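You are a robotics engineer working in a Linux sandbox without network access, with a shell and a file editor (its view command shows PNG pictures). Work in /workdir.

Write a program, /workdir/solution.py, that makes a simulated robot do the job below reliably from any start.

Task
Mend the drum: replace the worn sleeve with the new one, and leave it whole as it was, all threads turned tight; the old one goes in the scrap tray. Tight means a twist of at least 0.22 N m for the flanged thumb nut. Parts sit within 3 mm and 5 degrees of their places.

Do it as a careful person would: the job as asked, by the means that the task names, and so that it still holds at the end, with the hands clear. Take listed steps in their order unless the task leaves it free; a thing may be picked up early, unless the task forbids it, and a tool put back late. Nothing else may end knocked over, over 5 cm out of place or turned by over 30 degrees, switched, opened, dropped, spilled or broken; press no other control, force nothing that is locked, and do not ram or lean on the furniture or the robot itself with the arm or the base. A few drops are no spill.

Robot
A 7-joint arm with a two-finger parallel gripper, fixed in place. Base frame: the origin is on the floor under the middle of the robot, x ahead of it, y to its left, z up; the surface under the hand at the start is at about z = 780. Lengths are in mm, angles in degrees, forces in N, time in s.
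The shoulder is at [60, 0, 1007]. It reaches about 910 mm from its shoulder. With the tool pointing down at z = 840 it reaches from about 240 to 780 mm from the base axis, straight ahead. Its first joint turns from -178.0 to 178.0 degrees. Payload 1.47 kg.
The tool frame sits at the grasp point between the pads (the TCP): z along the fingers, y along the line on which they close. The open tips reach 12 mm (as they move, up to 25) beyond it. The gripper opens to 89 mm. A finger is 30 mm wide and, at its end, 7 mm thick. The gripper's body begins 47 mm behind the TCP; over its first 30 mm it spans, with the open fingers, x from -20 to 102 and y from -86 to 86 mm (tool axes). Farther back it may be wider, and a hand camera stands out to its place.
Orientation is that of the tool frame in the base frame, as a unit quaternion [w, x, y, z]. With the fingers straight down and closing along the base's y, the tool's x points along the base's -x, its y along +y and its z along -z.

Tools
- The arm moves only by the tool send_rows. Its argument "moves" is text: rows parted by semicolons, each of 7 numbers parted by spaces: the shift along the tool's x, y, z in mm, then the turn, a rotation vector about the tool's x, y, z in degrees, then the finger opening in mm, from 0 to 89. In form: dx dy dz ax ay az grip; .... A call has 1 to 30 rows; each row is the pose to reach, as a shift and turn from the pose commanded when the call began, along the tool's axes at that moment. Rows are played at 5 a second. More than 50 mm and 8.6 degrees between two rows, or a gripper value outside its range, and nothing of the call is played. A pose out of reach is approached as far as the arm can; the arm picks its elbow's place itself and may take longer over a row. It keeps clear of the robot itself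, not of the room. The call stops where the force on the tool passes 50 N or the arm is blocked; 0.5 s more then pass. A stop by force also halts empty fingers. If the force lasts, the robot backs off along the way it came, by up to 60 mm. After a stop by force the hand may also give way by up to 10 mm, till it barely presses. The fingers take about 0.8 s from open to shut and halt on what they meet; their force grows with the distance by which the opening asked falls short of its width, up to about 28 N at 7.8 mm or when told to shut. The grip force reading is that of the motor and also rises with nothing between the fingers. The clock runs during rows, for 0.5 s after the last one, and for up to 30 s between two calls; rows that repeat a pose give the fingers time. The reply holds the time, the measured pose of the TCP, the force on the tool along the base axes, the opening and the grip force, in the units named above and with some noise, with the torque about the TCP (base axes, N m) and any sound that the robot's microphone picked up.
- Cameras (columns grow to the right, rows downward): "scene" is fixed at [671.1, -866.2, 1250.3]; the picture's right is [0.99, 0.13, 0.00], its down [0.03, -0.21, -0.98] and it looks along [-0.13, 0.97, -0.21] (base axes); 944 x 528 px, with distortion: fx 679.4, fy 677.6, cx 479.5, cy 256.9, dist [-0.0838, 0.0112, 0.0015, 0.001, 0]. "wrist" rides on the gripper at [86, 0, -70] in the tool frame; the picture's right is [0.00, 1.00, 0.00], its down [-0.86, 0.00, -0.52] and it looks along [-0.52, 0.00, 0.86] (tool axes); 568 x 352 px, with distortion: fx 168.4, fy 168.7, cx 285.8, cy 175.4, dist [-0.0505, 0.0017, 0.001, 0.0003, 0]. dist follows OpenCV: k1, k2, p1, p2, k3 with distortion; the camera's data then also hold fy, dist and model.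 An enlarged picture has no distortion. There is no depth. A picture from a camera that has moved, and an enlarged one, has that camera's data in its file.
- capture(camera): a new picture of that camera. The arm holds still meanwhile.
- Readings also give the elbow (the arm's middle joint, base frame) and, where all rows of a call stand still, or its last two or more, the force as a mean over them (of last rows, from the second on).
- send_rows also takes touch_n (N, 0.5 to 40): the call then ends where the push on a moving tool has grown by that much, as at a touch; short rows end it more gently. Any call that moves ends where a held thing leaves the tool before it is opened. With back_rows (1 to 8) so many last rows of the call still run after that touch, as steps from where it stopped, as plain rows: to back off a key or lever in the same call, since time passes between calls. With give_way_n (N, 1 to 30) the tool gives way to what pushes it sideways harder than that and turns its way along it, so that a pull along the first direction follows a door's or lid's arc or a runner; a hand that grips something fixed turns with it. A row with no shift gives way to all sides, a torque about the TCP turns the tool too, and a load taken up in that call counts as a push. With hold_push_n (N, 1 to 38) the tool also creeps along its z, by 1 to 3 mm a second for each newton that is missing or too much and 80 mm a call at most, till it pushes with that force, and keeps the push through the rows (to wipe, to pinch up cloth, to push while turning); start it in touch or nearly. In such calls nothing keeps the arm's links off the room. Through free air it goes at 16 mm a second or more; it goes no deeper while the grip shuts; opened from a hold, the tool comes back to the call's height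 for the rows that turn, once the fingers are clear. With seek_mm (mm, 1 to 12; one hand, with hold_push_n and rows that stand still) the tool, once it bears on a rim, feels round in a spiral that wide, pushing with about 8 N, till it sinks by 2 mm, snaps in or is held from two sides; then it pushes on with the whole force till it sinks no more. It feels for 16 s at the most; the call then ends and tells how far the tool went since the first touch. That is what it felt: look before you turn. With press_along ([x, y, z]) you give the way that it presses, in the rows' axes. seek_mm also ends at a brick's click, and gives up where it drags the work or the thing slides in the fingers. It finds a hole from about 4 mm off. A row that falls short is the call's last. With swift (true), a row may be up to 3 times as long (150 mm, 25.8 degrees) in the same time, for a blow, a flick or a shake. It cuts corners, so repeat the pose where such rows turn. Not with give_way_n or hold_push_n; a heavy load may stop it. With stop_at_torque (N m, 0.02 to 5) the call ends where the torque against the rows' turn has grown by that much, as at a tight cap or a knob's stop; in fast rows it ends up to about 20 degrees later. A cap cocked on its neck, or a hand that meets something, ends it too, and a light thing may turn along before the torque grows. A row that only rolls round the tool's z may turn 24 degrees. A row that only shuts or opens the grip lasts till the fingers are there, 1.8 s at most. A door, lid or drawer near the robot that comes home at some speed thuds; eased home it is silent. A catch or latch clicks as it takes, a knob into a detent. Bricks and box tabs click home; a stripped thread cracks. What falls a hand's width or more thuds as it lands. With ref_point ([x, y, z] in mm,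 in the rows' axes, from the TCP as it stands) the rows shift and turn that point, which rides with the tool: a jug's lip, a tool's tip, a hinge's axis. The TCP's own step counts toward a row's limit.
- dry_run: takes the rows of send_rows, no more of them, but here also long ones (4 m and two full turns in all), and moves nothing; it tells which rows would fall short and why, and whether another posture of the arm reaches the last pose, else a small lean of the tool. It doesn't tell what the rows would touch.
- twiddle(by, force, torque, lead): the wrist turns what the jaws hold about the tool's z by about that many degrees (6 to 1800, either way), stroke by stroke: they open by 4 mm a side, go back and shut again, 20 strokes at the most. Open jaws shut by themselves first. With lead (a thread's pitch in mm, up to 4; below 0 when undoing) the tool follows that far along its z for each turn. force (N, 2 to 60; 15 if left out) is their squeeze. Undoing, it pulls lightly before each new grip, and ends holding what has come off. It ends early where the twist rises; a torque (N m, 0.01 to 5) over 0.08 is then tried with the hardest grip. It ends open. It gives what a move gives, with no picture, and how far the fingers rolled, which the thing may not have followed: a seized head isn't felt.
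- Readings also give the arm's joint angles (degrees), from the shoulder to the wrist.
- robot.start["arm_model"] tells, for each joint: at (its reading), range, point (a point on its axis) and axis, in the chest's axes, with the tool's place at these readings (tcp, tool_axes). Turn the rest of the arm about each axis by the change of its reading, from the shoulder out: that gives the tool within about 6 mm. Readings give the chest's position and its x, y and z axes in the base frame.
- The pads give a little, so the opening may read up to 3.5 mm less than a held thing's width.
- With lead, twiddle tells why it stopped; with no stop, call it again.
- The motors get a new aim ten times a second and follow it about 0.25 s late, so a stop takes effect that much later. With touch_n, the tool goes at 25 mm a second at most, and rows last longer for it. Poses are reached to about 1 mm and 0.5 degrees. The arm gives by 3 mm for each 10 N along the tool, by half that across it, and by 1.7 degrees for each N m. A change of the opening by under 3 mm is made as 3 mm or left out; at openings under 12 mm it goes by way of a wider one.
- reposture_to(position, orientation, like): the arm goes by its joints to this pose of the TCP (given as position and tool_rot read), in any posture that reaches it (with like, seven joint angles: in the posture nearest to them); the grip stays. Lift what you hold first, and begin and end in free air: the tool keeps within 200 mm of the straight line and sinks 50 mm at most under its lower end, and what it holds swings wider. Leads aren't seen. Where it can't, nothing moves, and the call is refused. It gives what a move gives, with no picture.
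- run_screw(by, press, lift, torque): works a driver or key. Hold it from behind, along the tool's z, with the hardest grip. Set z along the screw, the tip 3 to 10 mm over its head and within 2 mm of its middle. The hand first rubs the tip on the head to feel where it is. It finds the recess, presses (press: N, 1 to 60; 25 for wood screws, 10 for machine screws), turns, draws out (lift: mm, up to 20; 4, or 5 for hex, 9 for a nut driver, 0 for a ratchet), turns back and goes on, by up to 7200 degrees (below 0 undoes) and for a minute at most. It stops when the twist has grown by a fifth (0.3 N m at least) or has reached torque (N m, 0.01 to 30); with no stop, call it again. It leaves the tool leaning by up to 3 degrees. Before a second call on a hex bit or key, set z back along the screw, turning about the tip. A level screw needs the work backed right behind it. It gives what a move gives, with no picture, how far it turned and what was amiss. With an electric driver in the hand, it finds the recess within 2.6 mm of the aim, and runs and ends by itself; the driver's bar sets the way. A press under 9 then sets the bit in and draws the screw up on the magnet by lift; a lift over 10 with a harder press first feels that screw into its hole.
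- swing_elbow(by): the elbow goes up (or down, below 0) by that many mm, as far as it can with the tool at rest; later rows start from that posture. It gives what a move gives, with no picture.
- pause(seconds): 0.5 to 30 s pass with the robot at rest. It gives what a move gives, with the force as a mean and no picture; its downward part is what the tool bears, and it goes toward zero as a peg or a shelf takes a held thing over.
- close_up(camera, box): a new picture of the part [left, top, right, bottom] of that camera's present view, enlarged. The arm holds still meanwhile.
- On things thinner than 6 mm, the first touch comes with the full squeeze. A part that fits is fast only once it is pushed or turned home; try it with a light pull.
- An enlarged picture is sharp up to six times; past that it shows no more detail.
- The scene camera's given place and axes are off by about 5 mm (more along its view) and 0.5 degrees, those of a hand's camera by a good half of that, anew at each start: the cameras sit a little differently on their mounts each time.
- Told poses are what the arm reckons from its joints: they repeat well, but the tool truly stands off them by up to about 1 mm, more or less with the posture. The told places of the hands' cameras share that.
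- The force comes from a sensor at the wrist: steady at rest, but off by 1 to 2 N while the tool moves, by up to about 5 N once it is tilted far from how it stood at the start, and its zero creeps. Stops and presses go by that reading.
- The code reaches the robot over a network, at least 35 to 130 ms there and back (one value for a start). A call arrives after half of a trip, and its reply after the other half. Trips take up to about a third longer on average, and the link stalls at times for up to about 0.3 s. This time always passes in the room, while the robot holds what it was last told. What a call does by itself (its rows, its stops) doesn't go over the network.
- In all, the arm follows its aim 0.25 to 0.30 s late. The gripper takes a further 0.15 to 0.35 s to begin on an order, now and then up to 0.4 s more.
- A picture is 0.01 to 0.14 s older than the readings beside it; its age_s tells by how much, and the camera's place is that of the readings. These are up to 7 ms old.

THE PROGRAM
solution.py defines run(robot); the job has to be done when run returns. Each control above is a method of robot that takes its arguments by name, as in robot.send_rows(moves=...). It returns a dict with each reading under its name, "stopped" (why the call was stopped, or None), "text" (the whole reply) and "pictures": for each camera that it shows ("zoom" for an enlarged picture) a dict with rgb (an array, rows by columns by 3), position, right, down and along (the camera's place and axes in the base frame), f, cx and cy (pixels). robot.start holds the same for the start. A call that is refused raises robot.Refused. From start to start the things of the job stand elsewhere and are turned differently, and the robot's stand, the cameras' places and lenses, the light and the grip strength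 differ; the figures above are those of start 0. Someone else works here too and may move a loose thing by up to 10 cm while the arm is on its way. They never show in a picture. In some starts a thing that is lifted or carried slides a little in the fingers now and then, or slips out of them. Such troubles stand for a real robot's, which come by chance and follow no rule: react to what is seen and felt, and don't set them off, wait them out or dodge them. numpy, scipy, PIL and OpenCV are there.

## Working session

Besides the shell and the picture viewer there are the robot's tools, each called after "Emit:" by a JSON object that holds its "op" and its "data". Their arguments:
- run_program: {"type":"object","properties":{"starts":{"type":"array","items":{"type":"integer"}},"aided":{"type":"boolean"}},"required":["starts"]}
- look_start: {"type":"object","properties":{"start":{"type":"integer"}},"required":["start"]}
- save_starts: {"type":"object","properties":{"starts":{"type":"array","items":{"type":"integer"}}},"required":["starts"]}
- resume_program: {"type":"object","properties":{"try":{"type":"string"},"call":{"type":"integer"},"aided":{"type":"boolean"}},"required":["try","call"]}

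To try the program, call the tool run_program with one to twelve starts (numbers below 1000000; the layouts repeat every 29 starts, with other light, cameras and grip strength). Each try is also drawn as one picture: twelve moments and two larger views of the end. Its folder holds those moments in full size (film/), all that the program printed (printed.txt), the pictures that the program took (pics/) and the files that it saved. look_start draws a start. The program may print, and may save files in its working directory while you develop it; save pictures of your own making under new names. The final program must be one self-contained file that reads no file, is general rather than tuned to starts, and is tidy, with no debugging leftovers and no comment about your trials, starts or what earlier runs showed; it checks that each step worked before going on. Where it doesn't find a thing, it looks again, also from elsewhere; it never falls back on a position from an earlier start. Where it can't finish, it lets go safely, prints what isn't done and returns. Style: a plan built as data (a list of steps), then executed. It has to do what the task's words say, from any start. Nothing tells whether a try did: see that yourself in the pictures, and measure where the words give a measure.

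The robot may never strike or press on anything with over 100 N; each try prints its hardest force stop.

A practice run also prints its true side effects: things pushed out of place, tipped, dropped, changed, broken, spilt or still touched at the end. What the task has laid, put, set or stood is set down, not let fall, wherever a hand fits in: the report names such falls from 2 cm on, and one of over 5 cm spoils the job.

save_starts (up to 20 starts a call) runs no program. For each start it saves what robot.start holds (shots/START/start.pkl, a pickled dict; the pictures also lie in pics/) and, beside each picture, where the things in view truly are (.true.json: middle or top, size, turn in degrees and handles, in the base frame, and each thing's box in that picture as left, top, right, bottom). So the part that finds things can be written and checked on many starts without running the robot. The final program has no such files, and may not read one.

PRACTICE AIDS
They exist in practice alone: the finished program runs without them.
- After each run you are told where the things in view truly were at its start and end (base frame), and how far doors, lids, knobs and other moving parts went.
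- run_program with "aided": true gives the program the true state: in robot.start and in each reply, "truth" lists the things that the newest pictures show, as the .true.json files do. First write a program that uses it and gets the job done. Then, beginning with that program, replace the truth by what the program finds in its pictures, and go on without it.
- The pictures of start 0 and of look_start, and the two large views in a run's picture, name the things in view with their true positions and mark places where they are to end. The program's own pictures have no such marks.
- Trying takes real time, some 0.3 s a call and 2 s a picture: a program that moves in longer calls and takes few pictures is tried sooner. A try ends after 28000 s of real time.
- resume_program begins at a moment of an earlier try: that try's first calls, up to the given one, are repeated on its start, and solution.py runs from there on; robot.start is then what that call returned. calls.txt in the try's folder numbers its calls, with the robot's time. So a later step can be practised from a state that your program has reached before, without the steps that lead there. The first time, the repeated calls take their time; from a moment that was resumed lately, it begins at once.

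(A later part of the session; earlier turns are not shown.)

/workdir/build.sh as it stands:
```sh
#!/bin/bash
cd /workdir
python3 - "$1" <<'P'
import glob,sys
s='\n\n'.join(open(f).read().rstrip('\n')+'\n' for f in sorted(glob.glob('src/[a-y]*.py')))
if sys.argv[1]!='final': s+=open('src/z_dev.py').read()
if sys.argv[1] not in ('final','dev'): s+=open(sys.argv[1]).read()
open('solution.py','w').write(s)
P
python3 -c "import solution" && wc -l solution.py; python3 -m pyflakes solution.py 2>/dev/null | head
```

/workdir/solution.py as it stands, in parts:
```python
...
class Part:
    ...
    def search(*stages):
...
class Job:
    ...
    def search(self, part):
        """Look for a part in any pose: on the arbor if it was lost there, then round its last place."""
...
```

Emit:
{"op": "run_program", "data": {"starts": [224,225,226,227,228,229], "aided": true}}

```text
start 224: the program ran to its end; ended at 916 s after 470 calls; force stops 0; side effects: none; picture: runs/036_start224/film.png
truly, at the start (base frame, mm): arbor block middle [397.0, 516.0, 867.0], turned -47.0 degrees; new sleeve middle [490.0, 447.0, 796.0], turned -32.0 degrees; spacer ring middle [397.0, 516.0, 848.0], turned -47.0 degrees; blue sleeve middle [397.0, 516.0, 870.0], turned -47.0 degrees; spacer ring middle [397.0, 516.0, 892.0], turned -47.0 degrees; yellow sleeve middle [397.0, 516.0, 914.0], turned -47.0 degrees; flanged thumb nut middle [397.0, 516.0, 940.0], turned -47.0 degrees; worn sleeve middle [397.0, 516.0, 826.0], turned -47.0 degrees; scrap top [239.0, 670.0, 784.0], turned -54.0 degrees; wooden holder middle [261.0, 460.0, 859.0], turned -45.0 degrees
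truly, at the end (base frame, mm): arbor block middle [397.0, 516.0, 867.0], turned -47.0 degrees; new sleeve middle [396.0, 516.0, 826.0], turned 19.0 degrees; spacer ring middle [396.0, 515.0, 848.0], turned -49.0 degrees; blue sleeve middle [396.0, 516.0, 870.0], turned -38.0 degrees; spacer ring middle [396.0, 516.0, 892.0], turned -53.0 degrees; yellow sleeve middle [396.0, 516.0, 914.0], turned -57.0 degrees; flanged thumb nut middle [397.0, 516.0, 940.0], turned -108.0 degrees; worn sleeve middle [240.0, 668.0, 800.0], turned 151.0 degrees; scrap top [239.0, 670.0, 784.0], turned -54.0 degrees; wooden holder middle [261.0, 460.0, 859.0], turned -45.0 degrees; scrap tray middle [239.0, 670.0, 797.0], turned -54.0 degrees; leaflet middle [458.0, 755.0, 913.0], turned -43.0 degrees; wooden holder middle [633.0, 209.0, 859.0], turned 57.0 degrees
Setback: the fingers did not get the lower ring.
Setback: the lower ring is not where it was.
0.20 48/0/b-47; 0.12S 22/0/b-47; -0.29PS -108/0/b-47; -0.29PS -108/0/b-47; 2 ['507 the fingers did not get the lower ring', '518 the lower ring is not where it was']

start 225: the program ran to its end; ended at 891 s after 477 calls; force stops 0; side effects: none; picture: runs/036_start225/film.png
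truly, at the start (base frame, mm): arbor block middle [104.0, -665.0, 867.0], turned -129.0 degrees; new sleeve middle [172.0, -718.0, 796.0], turned -150.0 degrees; spacer ring middle [104.0, -665.0, 848.0], turned -129.0 degrees; blue sleeve middle [104.0, -665.0, 870.0], turned -129.0 degrees; spacer ring middle [104.0, -665.0, 892.0], turned -129.0 degrees; yellow sleeve middle [104.0, -665.0, 914.0], turned -129.0 degrees; flanged thumb nut middle [104.0, -665.0, 940.0], turned -129.0 degrees; worn sleeve middle [104.0, -665.0, 826.0], turned -129.0 degrees; scrap top [401.0, -458.0, 784.0], turned -129.0 degrees
truly, at the end (base frame, mm): arbor block middle [104.0, -665.0, 867.0], turned -129.0 degrees; new sleeve middle [104.0, -664.0, 826.0], turned -21.0 degrees; spacer ring middle [104.0, -664.0, 848.0], turned -134.0 degrees; blue sleeve middle [104.0, -664.0, 870.0], turned -94.0 degrees; spacer ring middle [104.0, -664.0, 892.0], turned -120.0 degrees; yellow sleeve middle [104.0, -665.0, 914.0], turned -145.0 degrees; flanged thumb nut middle [104.0, -665.0, 940.0], turned 156.0 degrees; wooden holder middle [142.0, -509.0, 859.0], turned -135.0 degrees; leaflet middle [373.0, -775.0, 913.0], turned -139.0 degrees; wooden holder middle [-109.0, -880.0, 859.0], turned -33.0 degrees; wooden holder middle [-196.0, -817.0, 859.0], turned -38.0 degrees; scrap tray middle [401.0, -458.0, 797.0], turned -129.0 degrees
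Setback: the upper ring slipped out of the fingers.
Setback: the new sleeve has to be gripped anew.
0.20 -52/0/b-129; 0.16S -64/0/b-129; -0.21PS 158/0/b-129; -0.29PS 156/-1/b-129; 2 ['246 the upper ring slipped out of the fingers', '474 the new sleeve has to be gripped anew']

start 226: the program ran to its end; ended at 851 s after 460 calls; force stops 0; side effects: none; picture: runs/036_start226/film.png
truly, at the start (base frame, mm): arbor block middle [663.0, 30.0, 867.0], turned 17.0 degrees; new sleeve middle [794.0, 58.0, 796.0], turned 10.0 degrees; spacer ring middle [663.0, 30.0, 848.0], turned 17.0 degrees; blue sleeve middle [663.0, 30.0, 870.0], turned 17.0 degrees; spacer ring middle [663.0, 30.0, 892.0], turned 17.0 degrees; yellow sleeve middle [663.0, 30.0, 914.0], turned 17.0 degrees; flanged thumb nut middle [663.0, 30.0, 940.0], turned 17.0 degrees; worn sleeve middle [663.0, 30.0, 826.0], turned 17.0 degrees; scrap top [461.0, 4.0, 784.0], turned 17.0 degrees; long plinth middle [530.0, 399.0, 860.0], turned 19.0 degrees; long plinth middle [534.0, 399.0, 828.0], turned 17.0 degrees; long plinth middle [538.0, 399.0, 796.0], turned 18.0 degrees; leaflet middle [630.0, 225.0, 913.0], turned 0.0 degrees; base block middle [625.0, 522.0, 892.0], turned 26.0 degrees
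truly, at the end (base frame, mm): arbor block middle [663.0, 31.0, 867.0], turned 17.0 degrees; new sleeve middle [663.0, 31.0, 826.0], turned -68.0 degrees; spacer ring middle [663.0, 31.0, 848.0], turned -78.0 degrees; blue sleeve middle [662.0, 31.0, 870.0], turned 21.0 degrees; spacer ring middle [663.0, 31.0, 892.0], turned 27.0 degrees; yellow sleeve middle [662.0, 30.0, 914.0], turned 17.0 degrees; flanged thumb nut middle [663.0, 31.0, 940.0], turned 140.0 degrees; worn sleeve middle [460.0, 4.0, 800.0], turned 146.0 degrees; scrap top [461.0, 4.0, 784.0], turned 17.0 degrees; wooden holder middle [660.0, -140.0, 859.0], turned 0.0 degrees; leaflet middle [630.0, 225.0, 913.0], turned 0.0 degrees; scrap tray middle [461.0, 4.0, 797.0], turned 17.0 degrees
0.18 -64/0/b17; 0.16S -73/0/b17; -0.24PS 141/0/b17; -0.25PS 140/0/b17;

start 227: the program ran to its end; ended at 875 s after 470 calls; force stops 0; side effects: none; picture: runs/036_start227/film.png
truly, at the start (base frame, mm): arbor block middle [566.0, 130.0, 867.0], turned -111.0 degrees; new sleeve middle [578.0, 9.0, 796.0], turned -81.0 degrees; spacer ring middle [566.0, 130.0, 848.0], turned -111.0 degrees; blue sleeve middle [566.0, 130.0, 870.0], turned -111.0 degrees; spacer ring middle [566.0, 130.0, 892.0], turned -111.0 degrees; yellow sleeve middle [566.0, 130.0, 914.0], turned -111.0 degrees; flanged thumb nut middle [566.0, 130.0, 940.0], turned -111.0 degrees; worn sleeve middle [566.0, 130.0, 826.0], turned -111.0 degrees; scrap top [500.0, 403.0, 784.0], turned -127.0 degrees; wooden holder middle [410.0, 190.0, 859.0], turned -90.0 degrees
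truly, at the end (base frame, mm): arbor block middle [566.0, 131.0, 867.0], turned -112.0 degrees; new sleeve middle [566.0, 131.0, 826.0], turned -124.0 degrees; spacer ring middle [566.0, 131.0, 848.0], turned 9.0 degrees; blue sleeve middle [566.0, 131.0, 870.0], turned -117.0 degrees; spacer ring middle [566.0, 130.0, 892.0], turned -102.0 degrees; yellow sleeve middle [566.0, 130.0, 914.0], turned -97.0 degrees; flanged thumb nut middle [566.0, 131.0, 940.0], turned -139.0 degrees; worn sleeve middle [499.0, 401.0, 800.0], turned 132.0 degrees; scrap top [500.0, 403.0, 784.0], turned -127.0 degrees; wooden holder middle [410.0, 190.0, 859.0], turned -90.0 degrees; leaflet middle [766.0, 199.0, 913.0], turned -91.0 degrees; scrap tray middle [500.0, 403.0, 797.0], turned -127.0 degrees; wooden holder middle [495.0, -250.0, 859.0], turned 12.0 degrees; wooden holder middle [389.0, -266.0, 859.0], turned 7.0 degrees
Setback: the fingers did not get the new sleeve.
Setback: the new sleeve is not where it was.
0.72 -79/1/b-111; -0.02 11/0/b-111; -0.05S 14/0/b-111; -0.50PS -141/0/b-112; -0.50PS -139/-1/b-112; 2 ['434 the fingers did not get the new sleeve', '445 the new sleeve is not where it was']

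start 228: the program ran to its end; ended at 1018 s after 551 calls; force stops 0; side effects: none; picture: runs/036_start228/film.png
truly, at the start (base frame, mm): arbor block middle [605.0, 188.0, 867.0], turned -119.0 degrees; new sleeve middle [624.0, 31.0, 796.0], turned -82.0 degrees; spacer ring middle [605.0, 188.0, 848.0], turned -119.0 degrees; blue sleeve middle [605.0, 188.0, 870.0], turned -119.0 degrees; spacer ring middle [605.0, 188.0, 892.0], turned -119.0 degrees; yellow sleeve middle [605.0, 188.0, 914.0], turned -119.0 degrees; flanged thumb nut middle [605.0, 188.0, 940.0], turned -119.0 degrees; worn sleeve middle [605.0, 188.0, 826.0], turned -119.0 degrees; scrap top [549.0, 370.0, 784.0], turned -82.0 degrees; wooden holder middle [460.0, 190.0, 859.0], turned -90.0 degrees
truly, at the end (base frame, mm): arbor block middle [605.0, 188.0, 867.0], turned -119.0 degrees; new sleeve middle [605.0, 189.0, 826.0], turned -32.0 degrees; spacer ring middle [606.0, 189.0, 848.0], turned -114.0 degrees; blue sleeve middle [605.0, 189.0, 870.0], turned -128.0 degrees; spacer ring middle [606.0, 189.0, 892.0], turned 161.0 degrees; yellow sleeve middle [605.0, 188.0, 914.0], turned -112.0 degrees; flanged thumb nut middle [605.0, 188.0, 940.0], turned 80.0 degrees; worn sleeve middle [551.0, 369.0, 800.0], turned -96.0 degrees; scrap top [549.0, 370.0, 784.0], turned -82.0 degrees; wooden holder middle [460.0, 190.0, 859.0], turned -90.0 degrees; scrap tray middle [549.0, 370.0, 797.0], turned -82.0 degrees; leaflet middle [822.0, 238.0, 913.0], turned -91.0 degrees
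Setback: the nut slipped out of the fingers.
Setback: the nut slipped out of the fingers.
Setback: the nut has to be gripped anew.
Setback: the nut has to be gripped anew.
0.86 136/1/b-119; 0.14S -137/0/b-119; -0.26PS 81/0/b-119; -0.26PS 80/-1/b-119; 4 ['157 the nut slipped out of the fingers', '760 the nut slipped out of the fingers', '819 the nut has to be gripped anew', '864 the nut has to be gripped anew']

start 229: the program ran to its end; ended at 925 s after 473 calls; force stops 0; side effects: none; picture: runs/036_start229/film.png
truly, at the start (base frame, mm): arbor block middle [670.0, 215.0, 867.0], turned -79.0 degrees; new sleeve middle [700.0, 130.0, 796.0], turned -75.0 degrees; spacer ring middle [670.0, 215.0, 848.0], turned -79.0 degrees; blue sleeve middle [670.0, 215.0, 870.0], turned -79.0 degrees; spacer ring middle [670.0, 215.0, 892.0], turned -79.0 degrees; yellow sleeve middle [670.0, 215.0, 914.0], turned -79.0 degrees; flanged thumb nut middle [670.0, 215.0, 940.0], turned -79.0 degrees; worn sleeve middle [670.0, 215.0, 826.0], turned -79.0 degrees; wooden holder middle [489.0, -166.0, 859.0], turned 7.0 degrees; wooden holder middle [396.0, -252.0, 859.0], turned -86.0 degrees; wooden holder middle [595.0, -150.0, 859.0], turned 12.0 degrees; wooden holder middle [506.0, -268.0, 859.0], turned -84.0 degrees; wooden holder middle [613.0, -252.0, 859.0], turned -80.0 degrees; wooden holder middle [412.0, -355.0, 859.0], turned 3.0 degrees
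truly, at the end (base frame, mm): arbor block middle [670.0, 215.0, 867.0], turned -79.0 degrees; new sleeve middle [670.0, 214.0, 826.0], turned -97.0 degrees; spacer ring middle [670.0, 215.0, 848.0], turned -69.0 degrees; blue sleeve middle [670.0, 215.0, 870.0], turned -79.0 degrees; spacer ring middle [670.0, 214.0, 892.0], turned -75.0 degrees; yellow sleeve middle [670.0, 214.0, 914.0], turned -75.0 degrees; flanged thumb nut middle [670.0, 215.0, 940.0], turned 168.0 degrees; wooden holder middle [510.0, 290.0, 859.0], turned -90.0 degrees; leaflet middle [864.0, 373.0, 913.0], turned -91.0 degrees; wooden holder middle [595.0, -150.0, 859.0], turned 12.0 degrees; wooden holder middle [489.0, -166.0, 859.0], turned 7.0 degrees; wooden holder middle [705.0, -163.0, 859.0], turned 5.0 degrees; scrap tray middle [595.0, 494.0, 797.0], turned -59.0 degrees
0.23 -3/0/b-79; 0.12S -46/0/b-79; -0.28PS 168/-1/b-79; -0.42PS 168/0/b-79;
```

```bash
cd /workdir && ./build.sh final && python3 - <<'P'
import ast,re
s=open('solution.py').read(); t=ast.parse(s)
names=[n.name for n in ast.walk(t) if isinstance(n,(ast.FunctionDef,ast.ClassDef))]+[x.id for n in t.body if isinstance(n,ast.Assign) for x in ast.walk(n.targets[0]) if isinstance(x,ast.Name)]
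print('unused:',[n for n in set(names) if len(re.findall(r'\b'+n+r'\b',s))<2])
print('longest',max(map(len,s.split('\n'))))
print([l.strip() for l in s.split('\n') if re.search(r'print|open\(|truth|pickle',l)])
P
```

```text
1592 solution.py
unused: []
longest 129
["print(f'Setback: {trouble}.')", "print('Not done:', ', '.join(' '.join([step.__name__.replace('_', ' '), *names]) for step, *names in left))"]
```

Emit:
{"op": "run_program", "data": {"starts": [230,231,232,233,234,235,236,237,238,239,240,241]}}

```text
start 230: the program ran to its end; ended at 858 s after 448 calls; force stops 0; side effects: none; picture: runs/037_start230/film.png
truly, at the start (base frame, mm): arbor block middle [252.0, 624.0, 867.0], turned -94.0 degrees; new sleeve middle [394.0, 504.0, 796.0], turned -33.0 degrees; spacer ring middle [252.0, 624.0, 848.0], turned -94.0 degrees; blue sleeve middle [252.0, 624.0, 870.0], turned -94.0 degrees; spacer ring middle [252.0, 624.0, 892.0], turned -94.0 degrees; yellow sleeve middle [252.0, 624.0, 914.0], turned -94.0 degrees; flanged thumb nut middle [252.0, 624.0, 940.0], turned -94.0 degrees; worn sleeve middle [252.0, 624.0, 826.0], turned -94.0 degrees; scrap top [100.0, 740.0, 784.0], turned -69.0 degrees
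truly, at the end (base frame, mm): arbor block middle [252.0, 624.0, 867.0], turned -94.0 degrees; new sleeve middle [253.0, 624.0, 826.0], turned 9.0 degrees; spacer ring middle [253.0, 624.0, 848.0], turned -89.0 degrees; blue sleeve middle [252.0, 624.0, 870.0], turned -94.0 degrees; spacer ring middle [252.0, 623.0, 892.0], turned -94.0 degrees; yellow sleeve middle [252.0, 624.0, 914.0], turned -94.0 degrees; flanged thumb nut middle [252.0, 624.0, 940.0], turned 108.0 degrees; worn sleeve middle [100.0, 742.0, 800.0], turned 130.0 degrees; scrap top [100.0, 740.0, 784.0], turned -69.0 degrees; wooden holder middle [191.0, 460.0, 859.0], turned -45.0 degrees; leaflet middle [428.0, 739.0, 913.0], turned -45.0 degrees; scrap tray middle [100.0, 740.0, 797.0], turned -69.0 degrees

start 231: the program ran to its end; ended at 906 s after 504 calls; force stops 0; side effects: none; picture: runs/037_start231/film.png
truly, at the start (base frame, mm): arbor block middle [524.0, 378.0, 867.0], turned -40.0 degrees; new sleeve middle [641.0, 312.0, 796.0], turned -37.0 degrees; spacer ring middle [524.0, 378.0, 848.0], turned -40.0 degrees; blue sleeve middle [524.0, 378.0, 870.0], turned -40.0 degrees; spacer ring middle [524.0, 378.0, 892.0], turned -40.0 degrees; yellow sleeve middle [524.0, 378.0, 914.0], turned -40.0 degrees; flanged thumb nut middle [524.0, 378.0, 940.0], turned -40.0 degrees; worn sleeve middle [524.0, 378.0, 826.0], turned -40.0 degrees; scrap top [265.0, 536.0, 784.0], turned -47.0 degrees; wooden holder middle [368.0, 283.0, 859.0], turned -45.0 degrees; scrap tray middle [265.0, 536.0, 797.0], turned -47.0 degrees; leaflet middle [604.0, 562.0, 913.0], turned -45.0 degrees
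truly, at the end (base frame, mm): arbor block middle [524.0, 378.0, 867.0], turned -40.0 degrees; new sleeve middle [524.0, 378.0, 826.0], turned 23.0 degrees; spacer ring middle [525.0, 377.0, 848.0], turned 88.0 degrees; blue sleeve middle [525.0, 377.0, 870.0], turned -53.0 degrees; spacer ring middle [524.0, 377.0, 892.0], turned -34.0 degrees; yellow sleeve middle [524.0, 378.0, 914.0], turned -59.0 degrees; flanged thumb nut middle [524.0, 378.0, 940.0], turned -84.0 degrees; worn sleeve middle [265.0, 536.0, 800.0], turned 4.0 degrees; scrap top [265.0, 536.0, 784.0], turned -47.0 degrees; wooden holder middle [368.0, 283.0, 859.0], turned -45.0 degrees; leaflet middle [604.0, 562.0, 913.0], turned -45.0 degrees; scrap tray middle [265.0, 536.0, 797.0], turned -47.0 degrees
Setback: the lower ring slipped out of the fingers.
Setback: the fingers did not get the blue sleeve.
Setback: the blue sleeve is not where it was.

start 232: the program ran to its end; ended at 866 s after 458 calls; force stops 0; side effects: none; picture: runs/037_start232/film.png
truly, at the start (base frame, mm): arbor block middle [596.0, 297.0, 867.0], turned -47.0 degrees; new sleeve middle [718.0, 167.0, 796.0], turned -43.0 degrees; spacer ring middle [596.0, 297.0, 848.0], turned -47.0 degrees; blue sleeve middle [596.0, 297.0, 870.0], turned -47.0 degrees; spacer ring middle [596.0, 297.0, 892.0], turned -47.0 degrees; yellow sleeve middle [596.0, 297.0, 914.0], turned -47.0 degrees; flanged thumb nut middle [596.0, 297.0, 940.0], turned -47.0 degrees; worn sleeve middle [596.0, 297.0, 826.0], turned -47.0 degrees; scrap top [452.0, 398.0, 784.0], turned -63.0 degrees; wooden holder middle [509.0, 141.0, 859.0], turned -45.0 degrees; scrap tray middle [452.0, 398.0, 797.0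], turned -63.0 degrees
truly, at the end (base frame, mm): arbor block middle [596.0, 297.0, 867.0], turned -47.0 degrees; new sleeve middle [597.0, 297.0, 826.0], turned 174.0 degrees; spacer ring middle [596.0, 296.0, 848.0], turned -52.0 degrees; blue sleeve middle [597.0, 297.0, 870.0], turned -113.0 degrees; spacer ring middle [597.0, 297.0, 892.0], turned -40.0 degrees; yellow sleeve middle [597.0, 297.0, 914.0], turned -57.0 degrees; flanged thumb nut middle [596.0, 297.0, 940.0], turned -87.0 degrees; worn sleeve middle [455.0, 397.0, 800.0], turned 160.0 degrees; scrap top [452.0, 398.0, 784.0], turned -63.0 degrees; wooden holder middle [509.0, 141.0, 859.0], turned -45.0 degrees; scrap tray middle [452.0, 398.0, 797.0], turned -63.0 degrees; leaflet middle [768.0, 391.0, 913.0], turned -43.0 degrees
Setback: the fingers did not get the lower ring.
Setback: the lower ring is not where it was.

start 233: the program ran to its end; ended at 1035 s after 507 calls; force stops 0; side effects: none; picture: runs/037_start233/film.png
truly, at the start (base frame, mm): arbor block middle [650.0, 129.0, 867.0], turned -102.0 degrees; new sleeve middle [674.0, 2.0, 796.0], turned -73.0 degrees; spacer ring middle [650.0, 129.0, 848.0], turned -102.0 degrees; blue sleeve middle [650.0, 129.0, 870.0], turned -102.0 degrees; spacer ring middle [650.0, 129.0, 892.0], turned -102.0 degrees; yellow sleeve middle [650.0, 129.0, 914.0], turned -102.0 degrees; flanged thumb nut middle [650.0, 129.0, 940.0], turned -102.0 degrees; worn sleeve middle [650.0, 129.0, 826.0], turned -102.0 degrees; scrap top [616.0, 321.0, 784.0], turned -87.0 degrees; wooden holder middle [510.0, 140.0, 859.0], turned -90.0 degrees
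truly, at the end (base frame, mm): arbor block middle [650.0, 129.0, 867.0], turned -102.0 degrees; new sleeve middle [650.0, 129.0, 826.0], turned -80.0 degrees; spacer ring middle [650.0, 129.0, 848.0], turned -94.0 degrees; blue sleeve middle [650.0, 129.0, 870.0], turned -67.0 degrees; spacer ring middle [650.0, 129.0, 892.0], turned -110.0 degrees; yellow sleeve middle [649.0, 130.0, 914.0], turned -107.0 degrees; flanged thumb nut middle [650.0, 129.0, 940.0], turned 163.0 degrees; worn sleeve middle [618.0, 318.0, 800.0], turned 101.0 degrees; scrap top [616.0, 321.0, 784.0], turned -87.0 degrees; wooden holder middle [510.0, 140.0, 859.0], turned -90.0 degrees; scrap tray middle [616.0, 321.0, 797.0], turned -87.0 degrees; leaflet middle [869.0, 111.0, 913.0], turned -89.0 degrees
Setback: the new sleeve slipped out of the fingers.
Setback: the new sleeve slipped out of the fingers.
Setback: the new sleeve has to be gripped anew.

start 234: the program ran to its end; ended at 794 s after 441 calls; force stops 0; side effects: none; picture: runs/037_start234/film.png
truly, at the start (base frame, mm): arbor block middle [448.0, -382.0, 867.0], turned -141.0 degrees; new sleeve middle [261.0, -532.0, 796.0], turned -129.0 degrees; spacer ring middle [448.0, -382.0, 848.0], turned -141.0 degrees; blue sleeve middle [448.0, -382.0, 870.0], turned -141.0 degrees; spacer ring middle [448.0, -382.0, 892.0], turned -141.0 degrees; yellow sleeve middle [448.0, -382.0, 914.0], turned -141.0 degrees; flanged thumb nut middle [448.0, -382.0, 940.0], turned -141.0 degrees; worn sleeve middle [448.0, -382.0, 826.0], turned -141.0 degrees; scrap top [565.0, -274.0, 784.0], turned -133.0 degrees
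truly, at the end (base frame, mm): arbor block middle [448.0, -382.0, 867.0], turned -141.0 degrees; new sleeve middle [448.0, -382.0, 826.0], turned 66.0 degrees; spacer ring middle [447.0, -382.0, 848.0], turned -131.0 degrees; blue sleeve middle [448.0, -382.0, 870.0], turned -141.0 degrees; spacer ring middle [448.0, -383.0, 892.0], turned -134.0 degrees; yellow sleeve middle [447.0, -382.0, 914.0], turned -151.0 degrees; flanged thumb nut middle [448.0, -382.0, 940.0], turned 158.0 degrees; worn sleeve middle [565.0, -273.0, 800.0], turned -89.0 degrees; scrap top [565.0, -274.0, 784.0], turned -133.0 degrees; wooden holder middle [283.0, -297.0, 859.0], turned -135.0 degrees; leaflet middle [562.0, -534.0, 913.0], turned -135.0 degrees; scrap tray middle [565.0, -274.0, 797.0], turned -133.0 degrees

start 235: the program ran to its end; ended at 808 s after 437 calls; force stops 0; side effects: none; picture: runs/037_start235/film.png
truly, at the start (base frame, mm): arbor block middle [527.0, 359.0, 867.0], turned -63.0 degrees; new sleeve middle [680.0, 207.0, 796.0], turned -43.0 degrees; spacer ring middle [527.0, 359.0, 848.0], turned -63.0 degrees; blue sleeve middle [527.0, 359.0, 870.0], turned -63.0 degrees; spacer ring middle [527.0, 359.0, 892.0], turned -63.0 degrees; yellow sleeve middle [527.0, 359.0, 914.0], turned -63.0 degrees; flanged thumb nut middle [527.0, 359.0, 940.0], turned -63.0 degrees; worn sleeve middle [527.0, 359.0, 826.0], turned -63.0 degrees; scrap top [343.0, 525.0, 784.0], turned -13.0 degrees; wooden holder middle [438.0, 212.0, 859.0], turned -45.0 degrees
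truly, at the end (base frame, mm): arbor block middle [527.0, 359.0, 867.0], turned -63.0 degrees; new sleeve middle [527.0, 360.0, 826.0], turned 37.0 degrees; spacer ring middle [527.0, 359.0, 848.0], turned -57.0 degrees; blue sleeve middle [527.0, 359.0, 870.0], turned -73.0 degrees; spacer ring middle [527.0, 360.0, 892.0], turned -70.0 degrees; yellow sleeve middle [527.0, 359.0, 914.0], turned -73.0 degrees; flanged thumb nut middle [527.0, 359.0, 940.0], turned -140.0 degrees; worn sleeve middle [340.0, 525.0, 800.0], turned 112.0 degrees; scrap top [343.0, 525.0, 784.0], turned -13.0 degrees; wooden holder middle [438.0, 212.0, 859.0], turned -45.0 degrees; leaflet middle [688.0, 472.0, 913.0], turned -44.0 degrees; scrap tray middle [343.0, 525.0, 797.0], turned -13.0 degrees

start 236: the program ran to its end; ended at 904 s after 480 calls; force stops 0; side effects: none; picture: runs/037_start236/film.png
truly, at the start (base frame, mm): arbor block middle [552.0, 19.0, 867.0], turned -61.0 degrees; new sleeve middle [665.0, -3.0, 796.0], turned -105.0 degrees; spacer ring middle [552.0, 19.0, 848.0], turned -61.0 degrees; blue sleeve middle [552.0, 19.0, 870.0], turned -61.0 degrees; spacer ring middle [552.0, 19.0, 892.0], turned -61.0 degrees; yellow sleeve middle [552.0, 19.0, 914.0], turned -61.0 degrees; flanged thumb nut middle [552.0, 19.0, 940.0], turned -61.0 degrees; worn sleeve middle [552.0, 19.0, 826.0], turned -61.0 degrees; scrap top [617.0, 397.0, 784.0], turned -98.0 degrees; wooden holder middle [510.0, 190.0, 859.0], turned -90.0 degrees
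truly, at the end (base frame, mm): arbor block middle [552.0, 19.0, 867.0], turned -62.0 degrees; new sleeve middle [552.0, 20.0, 826.0], turned -58.0 degrees; spacer ring middle [552.0, 19.0, 848.0], turned -63.0 degrees; blue sleeve middle [552.0, 20.0, 870.0], turned -72.0 degrees; spacer ring middle [553.0, 19.0, 892.0], turned -76.0 degrees; yellow sleeve middle [552.0, 20.0, 914.0], turned -62.0 degrees; flanged thumb nut middle [552.0, 19.0, 940.0], turned -133.0 degrees; worn sleeve middle [619.0, 398.0, 800.0], turned 122.0 degrees; scrap top [618.0, 397.0, 784.0], turned -98.0 degrees; wooden holder middle [510.0, 190.0, 859.0], turned -90.0 degrees; wooden holder middle [489.0, -266.0, 859.0], turned 7.0 degrees; wooden holder middle [595.0, -250.0, 859.0], turned 12.0 degrees; wooden holder middle [705.0, -263.0, 859.0], turned 5.0 degrees; wooden holder middle [396.0, -352.0, 859.0], turned -86.0 degrees
Setback: the new sleeve has to be gripped anew.

start 237: the program ran to its end; ended at 954 s after 487 calls; force stops 0; side effects: none; picture: runs/037_start237/film.png
truly, at the start (base frame, mm): arbor block middle [391.0, 548.0, 867.0], turned -3.0 degrees; new sleeve middle [479.0, 557.0, 796.0], turned -4.0 degrees; spacer ring middle [391.0, 548.0, 848.0], turned -3.0 degrees; blue sleeve middle [391.0, 548.0, 870.0], turned -3.0 degrees; spacer ring middle [391.0, 548.0, 892.0], turned -3.0 degrees; yellow sleeve middle [391.0, 548.0, 914.0], turned -3.0 degrees; flanged thumb nut middle [391.0, 548.0, 940.0], turned -3.0 degrees; worn sleeve middle [391.0, 548.0, 826.0], turned -3.0 degrees; scrap top [48.0, 519.0, 784.0], turned -8.0 degrees; wooden holder middle [310.0, 410.0, 859.0], turned 0.0 degrees
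truly, at the end (base frame, mm): arbor block middle [391.0, 548.0, 867.0], turned -4.0 degrees; new sleeve middle [391.0, 548.0, 826.0], turned 34.0 degrees; spacer ring middle [391.0, 548.0, 848.0], turned -165.0 degrees; blue sleeve middle [391.0, 548.0, 870.0], turned 5.0 degrees; spacer ring middle [392.0, 548.0, 892.0], turned -127.0 degrees; yellow sleeve middle [392.0, 548.0, 914.0], turned -134.0 degrees; flanged thumb nut middle [391.0, 548.0, 940.0], turned -160.0 degrees; worn sleeve middle [50.0, 517.0, 800.0], turned 53.0 degrees; scrap top [48.0, 519.0, 784.0], turned -8.0 degrees; wooden holder middle [310.0, 410.0, 859.0], turned 0.0 degrees; leaflet middle [283.0, 765.0, 913.0], turned -2.0 degrees; scrap tray middle [48.0, 519.0, 797.0], turned -8.0 degrees
Setback: the new sleeve has to be gripped anew.
Setback: the upper ring slipped out of the fingers.

start 238: the program ran to its end; ended at 842 s after 436 calls; force stops 0; side effects: none; picture: runs/037_start238/film.png
truly, at the start (base frame, mm): arbor block middle [158.0, -653.0, 867.0], turned 170.0 degrees; new sleeve middle [27.0, -682.0, 796.0], turned -158.0 degrees; spacer ring middle [158.0, -653.0, 848.0], turned 170.0 degrees; blue sleeve middle [158.0, -653.0, 870.0], turned 170.0 degrees; spacer ring middle [158.0, -653.0, 892.0], turned 170.0 degrees; yellow sleeve middle [158.0, -653.0, 914.0], turned 170.0 degrees; flanged thumb nut middle [158.0, -653.0, 940.0], turned 170.0 degrees; worn sleeve middle [158.0, -653.0, 826.0], turned 170.0 degrees; scrap top [408.0, -633.0, 784.0], turned 159.0 degrees; wooden holder middle [-266.0, -489.0, 859.0], turned -83.0 degrees; wooden holder middle [-352.0, -396.0, 859.0], turned -176.0 degrees
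truly, at the end (base frame, mm): arbor block middle [158.0, -653.0, 867.0], turned 170.0 degrees; new sleeve middle [158.0, -654.0, 826.0], turned -97.0 degrees; spacer ring middle [158.0, -654.0, 848.0], turned -160.0 degrees; blue sleeve middle [158.0, -653.0, 870.0], turned 169.0 degrees; spacer ring middle [158.0, -653.0, 892.0], turned -180.0 degrees; yellow sleeve middle [158.0, -653.0, 914.0], turned 165.0 degrees; flanged thumb nut middle [158.0, -653.0, 940.0], turned -12.0 degrees; worn sleeve middle [408.0, -633.0, 800.0], turned 51.0 degrees; scrap top [408.0, -633.0, 784.0], turned 159.0 degrees; wooden holder middle [190.0, -510.0, 859.0], turned 180.0 degrees; leaflet middle [240.0, -849.0, 913.0], turned 179.0 degrees; scrap tray middle [408.0, -633.0, 797.0], turned 159.0 degrees

start 239: the program ran to its end; ended at 970 s after 505 calls; force stops 0; side effects: none; picture: runs/037_start239/film.png
truly, at the start (base frame, mm): arbor block middle [534.0, -33.0, 867.0], turned -40.0 degrees; new sleeve middle [591.0, -13.0, 820.0], turned -66.0 degrees; spacer ring middle [535.0, -33.0, 848.0], turned -37.0 degrees; blue sleeve middle [535.0, -33.0, 870.0], turned -37.0 degrees; spacer ring middle [535.0, -33.0, 892.0], turned -37.0 degrees; yellow sleeve middle [535.0, -33.0, 914.0], turned -36.0 degrees; flanged thumb nut middle [534.0, -33.0, 940.0], turned -36.0 degrees; worn sleeve middle [535.0, -33.0, 826.0], turned -37.0 degrees; scrap top [572.0, 305.0, 784.0], turned -103.0 degrees; wooden holder middle [410.0, 140.0, 859.0], turned -90.0 degrees; scrap tray middle [572.0, 305.0, 797.0], turned -103.0 degrees
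truly, at the end (base frame, mm): arbor block middle [535.0, -33.0, 867.0], turned -39.0 degrees; new sleeve middle [535.0, -33.0, 826.0], turned 176.0 degrees; spacer ring middle [535.0, -33.0, 848.0], turned 18.0 degrees; blue sleeve middle [535.0, -32.0, 870.0], turned 132.0 degrees; spacer ring middle [535.0, -32.0, 892.0], turned -42.0 degrees; yellow sleeve middle [535.0, -32.0, 914.0], turned -38.0 degrees; flanged thumb nut middle [535.0, -33.0, 940.0], turned -13.0 degrees; worn sleeve middle [570.0, 307.0, 800.0], turned -101.0 degrees; scrap top [572.0, 305.0, 784.0], turned -103.0 degrees; wooden holder middle [410.0, 140.0, 859.0], turned -90.0 degrees; wooden holder middle [495.0, -300.0, 859.0], turned 12.0 degrees; wooden holder middle [389.0, -316.0, 859.0], turned 7.0 degrees; wooden holder middle [605.0, -313.0, 859.0], turned 5.0 degrees; wooden holder middle [513.0, -402.0, 859.0], turned -80.0 degrees
Setback: the lower ring slipped out of the fingers.
Setback: the fingers did not get the blue sleeve.
Setback: the blue sleeve is not where it was.
Setback: the blue sleeve slipped out of the fingers.

start 240: the program ran to its end; ended at 863 s after 453 calls; force stops 0; side effects: none; picture: runs/037_start240/film.png
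truly, at the start (base frame, mm): arbor block middle [546.0, 327.0, 867.0], turned -48.0 degrees; new sleeve middle [612.0, 251.0, 796.0], turned -36.0 degrees; spacer ring middle [546.0, 327.0, 848.0], turned -48.0 degrees; blue sleeve middle [546.0, 327.0, 870.0], turned -48.0 degrees; spacer ring middle [546.0, 327.0, 892.0], turned -48.0 degrees; yellow sleeve middle [546.0, 327.0, 914.0], turned -48.0 degrees; flanged thumb nut middle [546.0, 327.0, 940.0], turned -48.0 degrees; worn sleeve middle [546.0, 327.0, 826.0], turned -48.0 degrees; scrap top [307.0, 464.0, 784.0], turned -45.0 degrees; wooden holder middle [368.0, 283.0, 859.0], turned -45.0 degrees; scrap tray middle [307.0, 464.0, 797.0], turned -45.0 degrees
truly, at the end (base frame, mm): arbor block middle [546.0, 326.0, 867.0], turned -48.0 degrees; new sleeve middle [546.0, 326.0, 826.0], turned -32.0 degrees; spacer ring middle [547.0, 326.0, 848.0], turned -44.0 degrees; blue sleeve middle [547.0, 326.0, 870.0], turned -46.0 degrees; spacer ring middle [546.0, 326.0, 892.0], turned -31.0 degrees; yellow sleeve middle [546.0, 326.0, 914.0], turned -44.0 degrees; flanged thumb nut middle [546.0, 326.0, 940.0], turned -47.0 degrees; worn sleeve middle [308.0, 465.0, 800.0], turned -10.0 degrees; scrap top [307.0, 464.0, 784.0], turned -45.0 degrees; wooden holder middle [368.0, 283.0, 859.0], turned -45.0 degrees; leaflet middle [641.0, 503.0, 913.0], turned -45.0 degrees; scrap tray middle [307.0, 464.0, 797.0], turned -45.0 degrees; wooden holder middle [739.0, 32.0, 859.0], turned 57.0 degrees
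Setback: the upper ring slipped out of the fingers.

start 241: the program ran to its end; ended at 960 s after 501 calls; force stops 0; side effects: none; picture: runs/037_start241/film.png
truly, at the start (base frame, mm): arbor block middle [181.0, -596.0, 867.0], turned -146.0 degrees; new sleeve middle [110.0, -673.0, 796.0], turned -143.0 degrees; spacer ring middle [181.0, -596.0, 848.0], turned -146.0 degrees; blue sleeve middle [181.0, -596.0, 870.0], turned -146.0 degrees; spacer ring middle [181.0, -596.0, 892.0], turned -146.0 degrees; yellow sleeve middle [181.0, -596.0, 914.0], turned -146.0 degrees; flanged thumb nut middle [181.0, -596.0, 940.0], turned -146.0 degrees; worn sleeve middle [181.0, -596.0, 826.0], turned -146.0 degrees; scrap top [390.0, -375.0, 784.0], turned -102.0 degrees; wooden holder middle [142.0, -438.0, 859.0], turned -135.0 degrees
truly, at the end (base frame, mm): arbor block middle [181.0, -596.0, 867.0], turned -147.0 degrees; new sleeve middle [181.0, -596.0, 826.0], turned -120.0 degrees; spacer ring middle [181.0, -596.0, 848.0], turned -148.0 degrees; blue sleeve middle [181.0, -596.0, 870.0], turned -112.0 degrees; spacer ring middle [181.0, -597.0, 892.0], turned 26.0 degrees; yellow sleeve middle [181.0, -596.0, 914.0], turned 160.0 degrees; flanged thumb nut middle [181.0, -596.0, 940.0], turned 151.0 degrees; worn sleeve middle [390.0, -374.0, 800.0], turned -142.0 degrees; scrap top [390.0, -375.0, 784.0], turned -102.0 degrees; wooden holder middle [142.0, -438.0, 859.0], turned -135.0 degrees; leaflet middle [407.0, -671.0, 913.0], turned -134.0 degrees; scrap tray middle [390.0, -375.0, 797.0], turned -102.0 degrees
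Setback: the yellow sleeve slipped out of the fingers.
Setback: the upper ring slipped out of the fingers.
```

```bash
cd /workdir && ls -la --time-style=full-iso solution.py && wc -l solution.py && python -c "import ast;ast.parse(open('solution.py').read());print('parses')" && grep -nE "^(import|from) |open\(|truth|imwrite|\.save\(|pickle" solution.py; ls -dt --time-style=full-iso -l */ | head -8
```

```text
-rw-r--r-- 1 agent agent 77106 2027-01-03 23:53:03.326597162 +0000 solution.py
1592 solution.py
parses
2:import functools
3:import itertools
4:from dataclasses import dataclass, replace
6:import cv2
7:import numpy as np
8:from scipy import ndimage, optimize
9:from scipy.spatial.transform import Rotation
drwxr-xr-x 162 agent agent 4096 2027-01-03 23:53:57.268400717 +0000 runs/
drwxr-xr-x   2 agent agent 4096 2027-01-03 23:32:36.481713754 +0000 src_old4/
drwxr-xr-x   2 agent agent 4096 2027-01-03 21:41:48.968495726 +0000 v/
drwxr-xr-x   2 agent agent 4096 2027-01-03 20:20:47.611861271 +0000 src_old1/
drwxr-xr-x   2 agent agent 4096 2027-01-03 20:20:45.315861174 +0000 src/
drwxr-xr-x   2 agent agent 4096 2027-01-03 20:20:41.871861029 +0000 src_old3/
drwxr-xr-x   2 agent agent 4096 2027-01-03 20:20:34.059860699 +0000 src_old2/
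drwxr-xr-x   2 agent agent 4096 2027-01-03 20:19:51.183858891 +0000 __pycache__/
```

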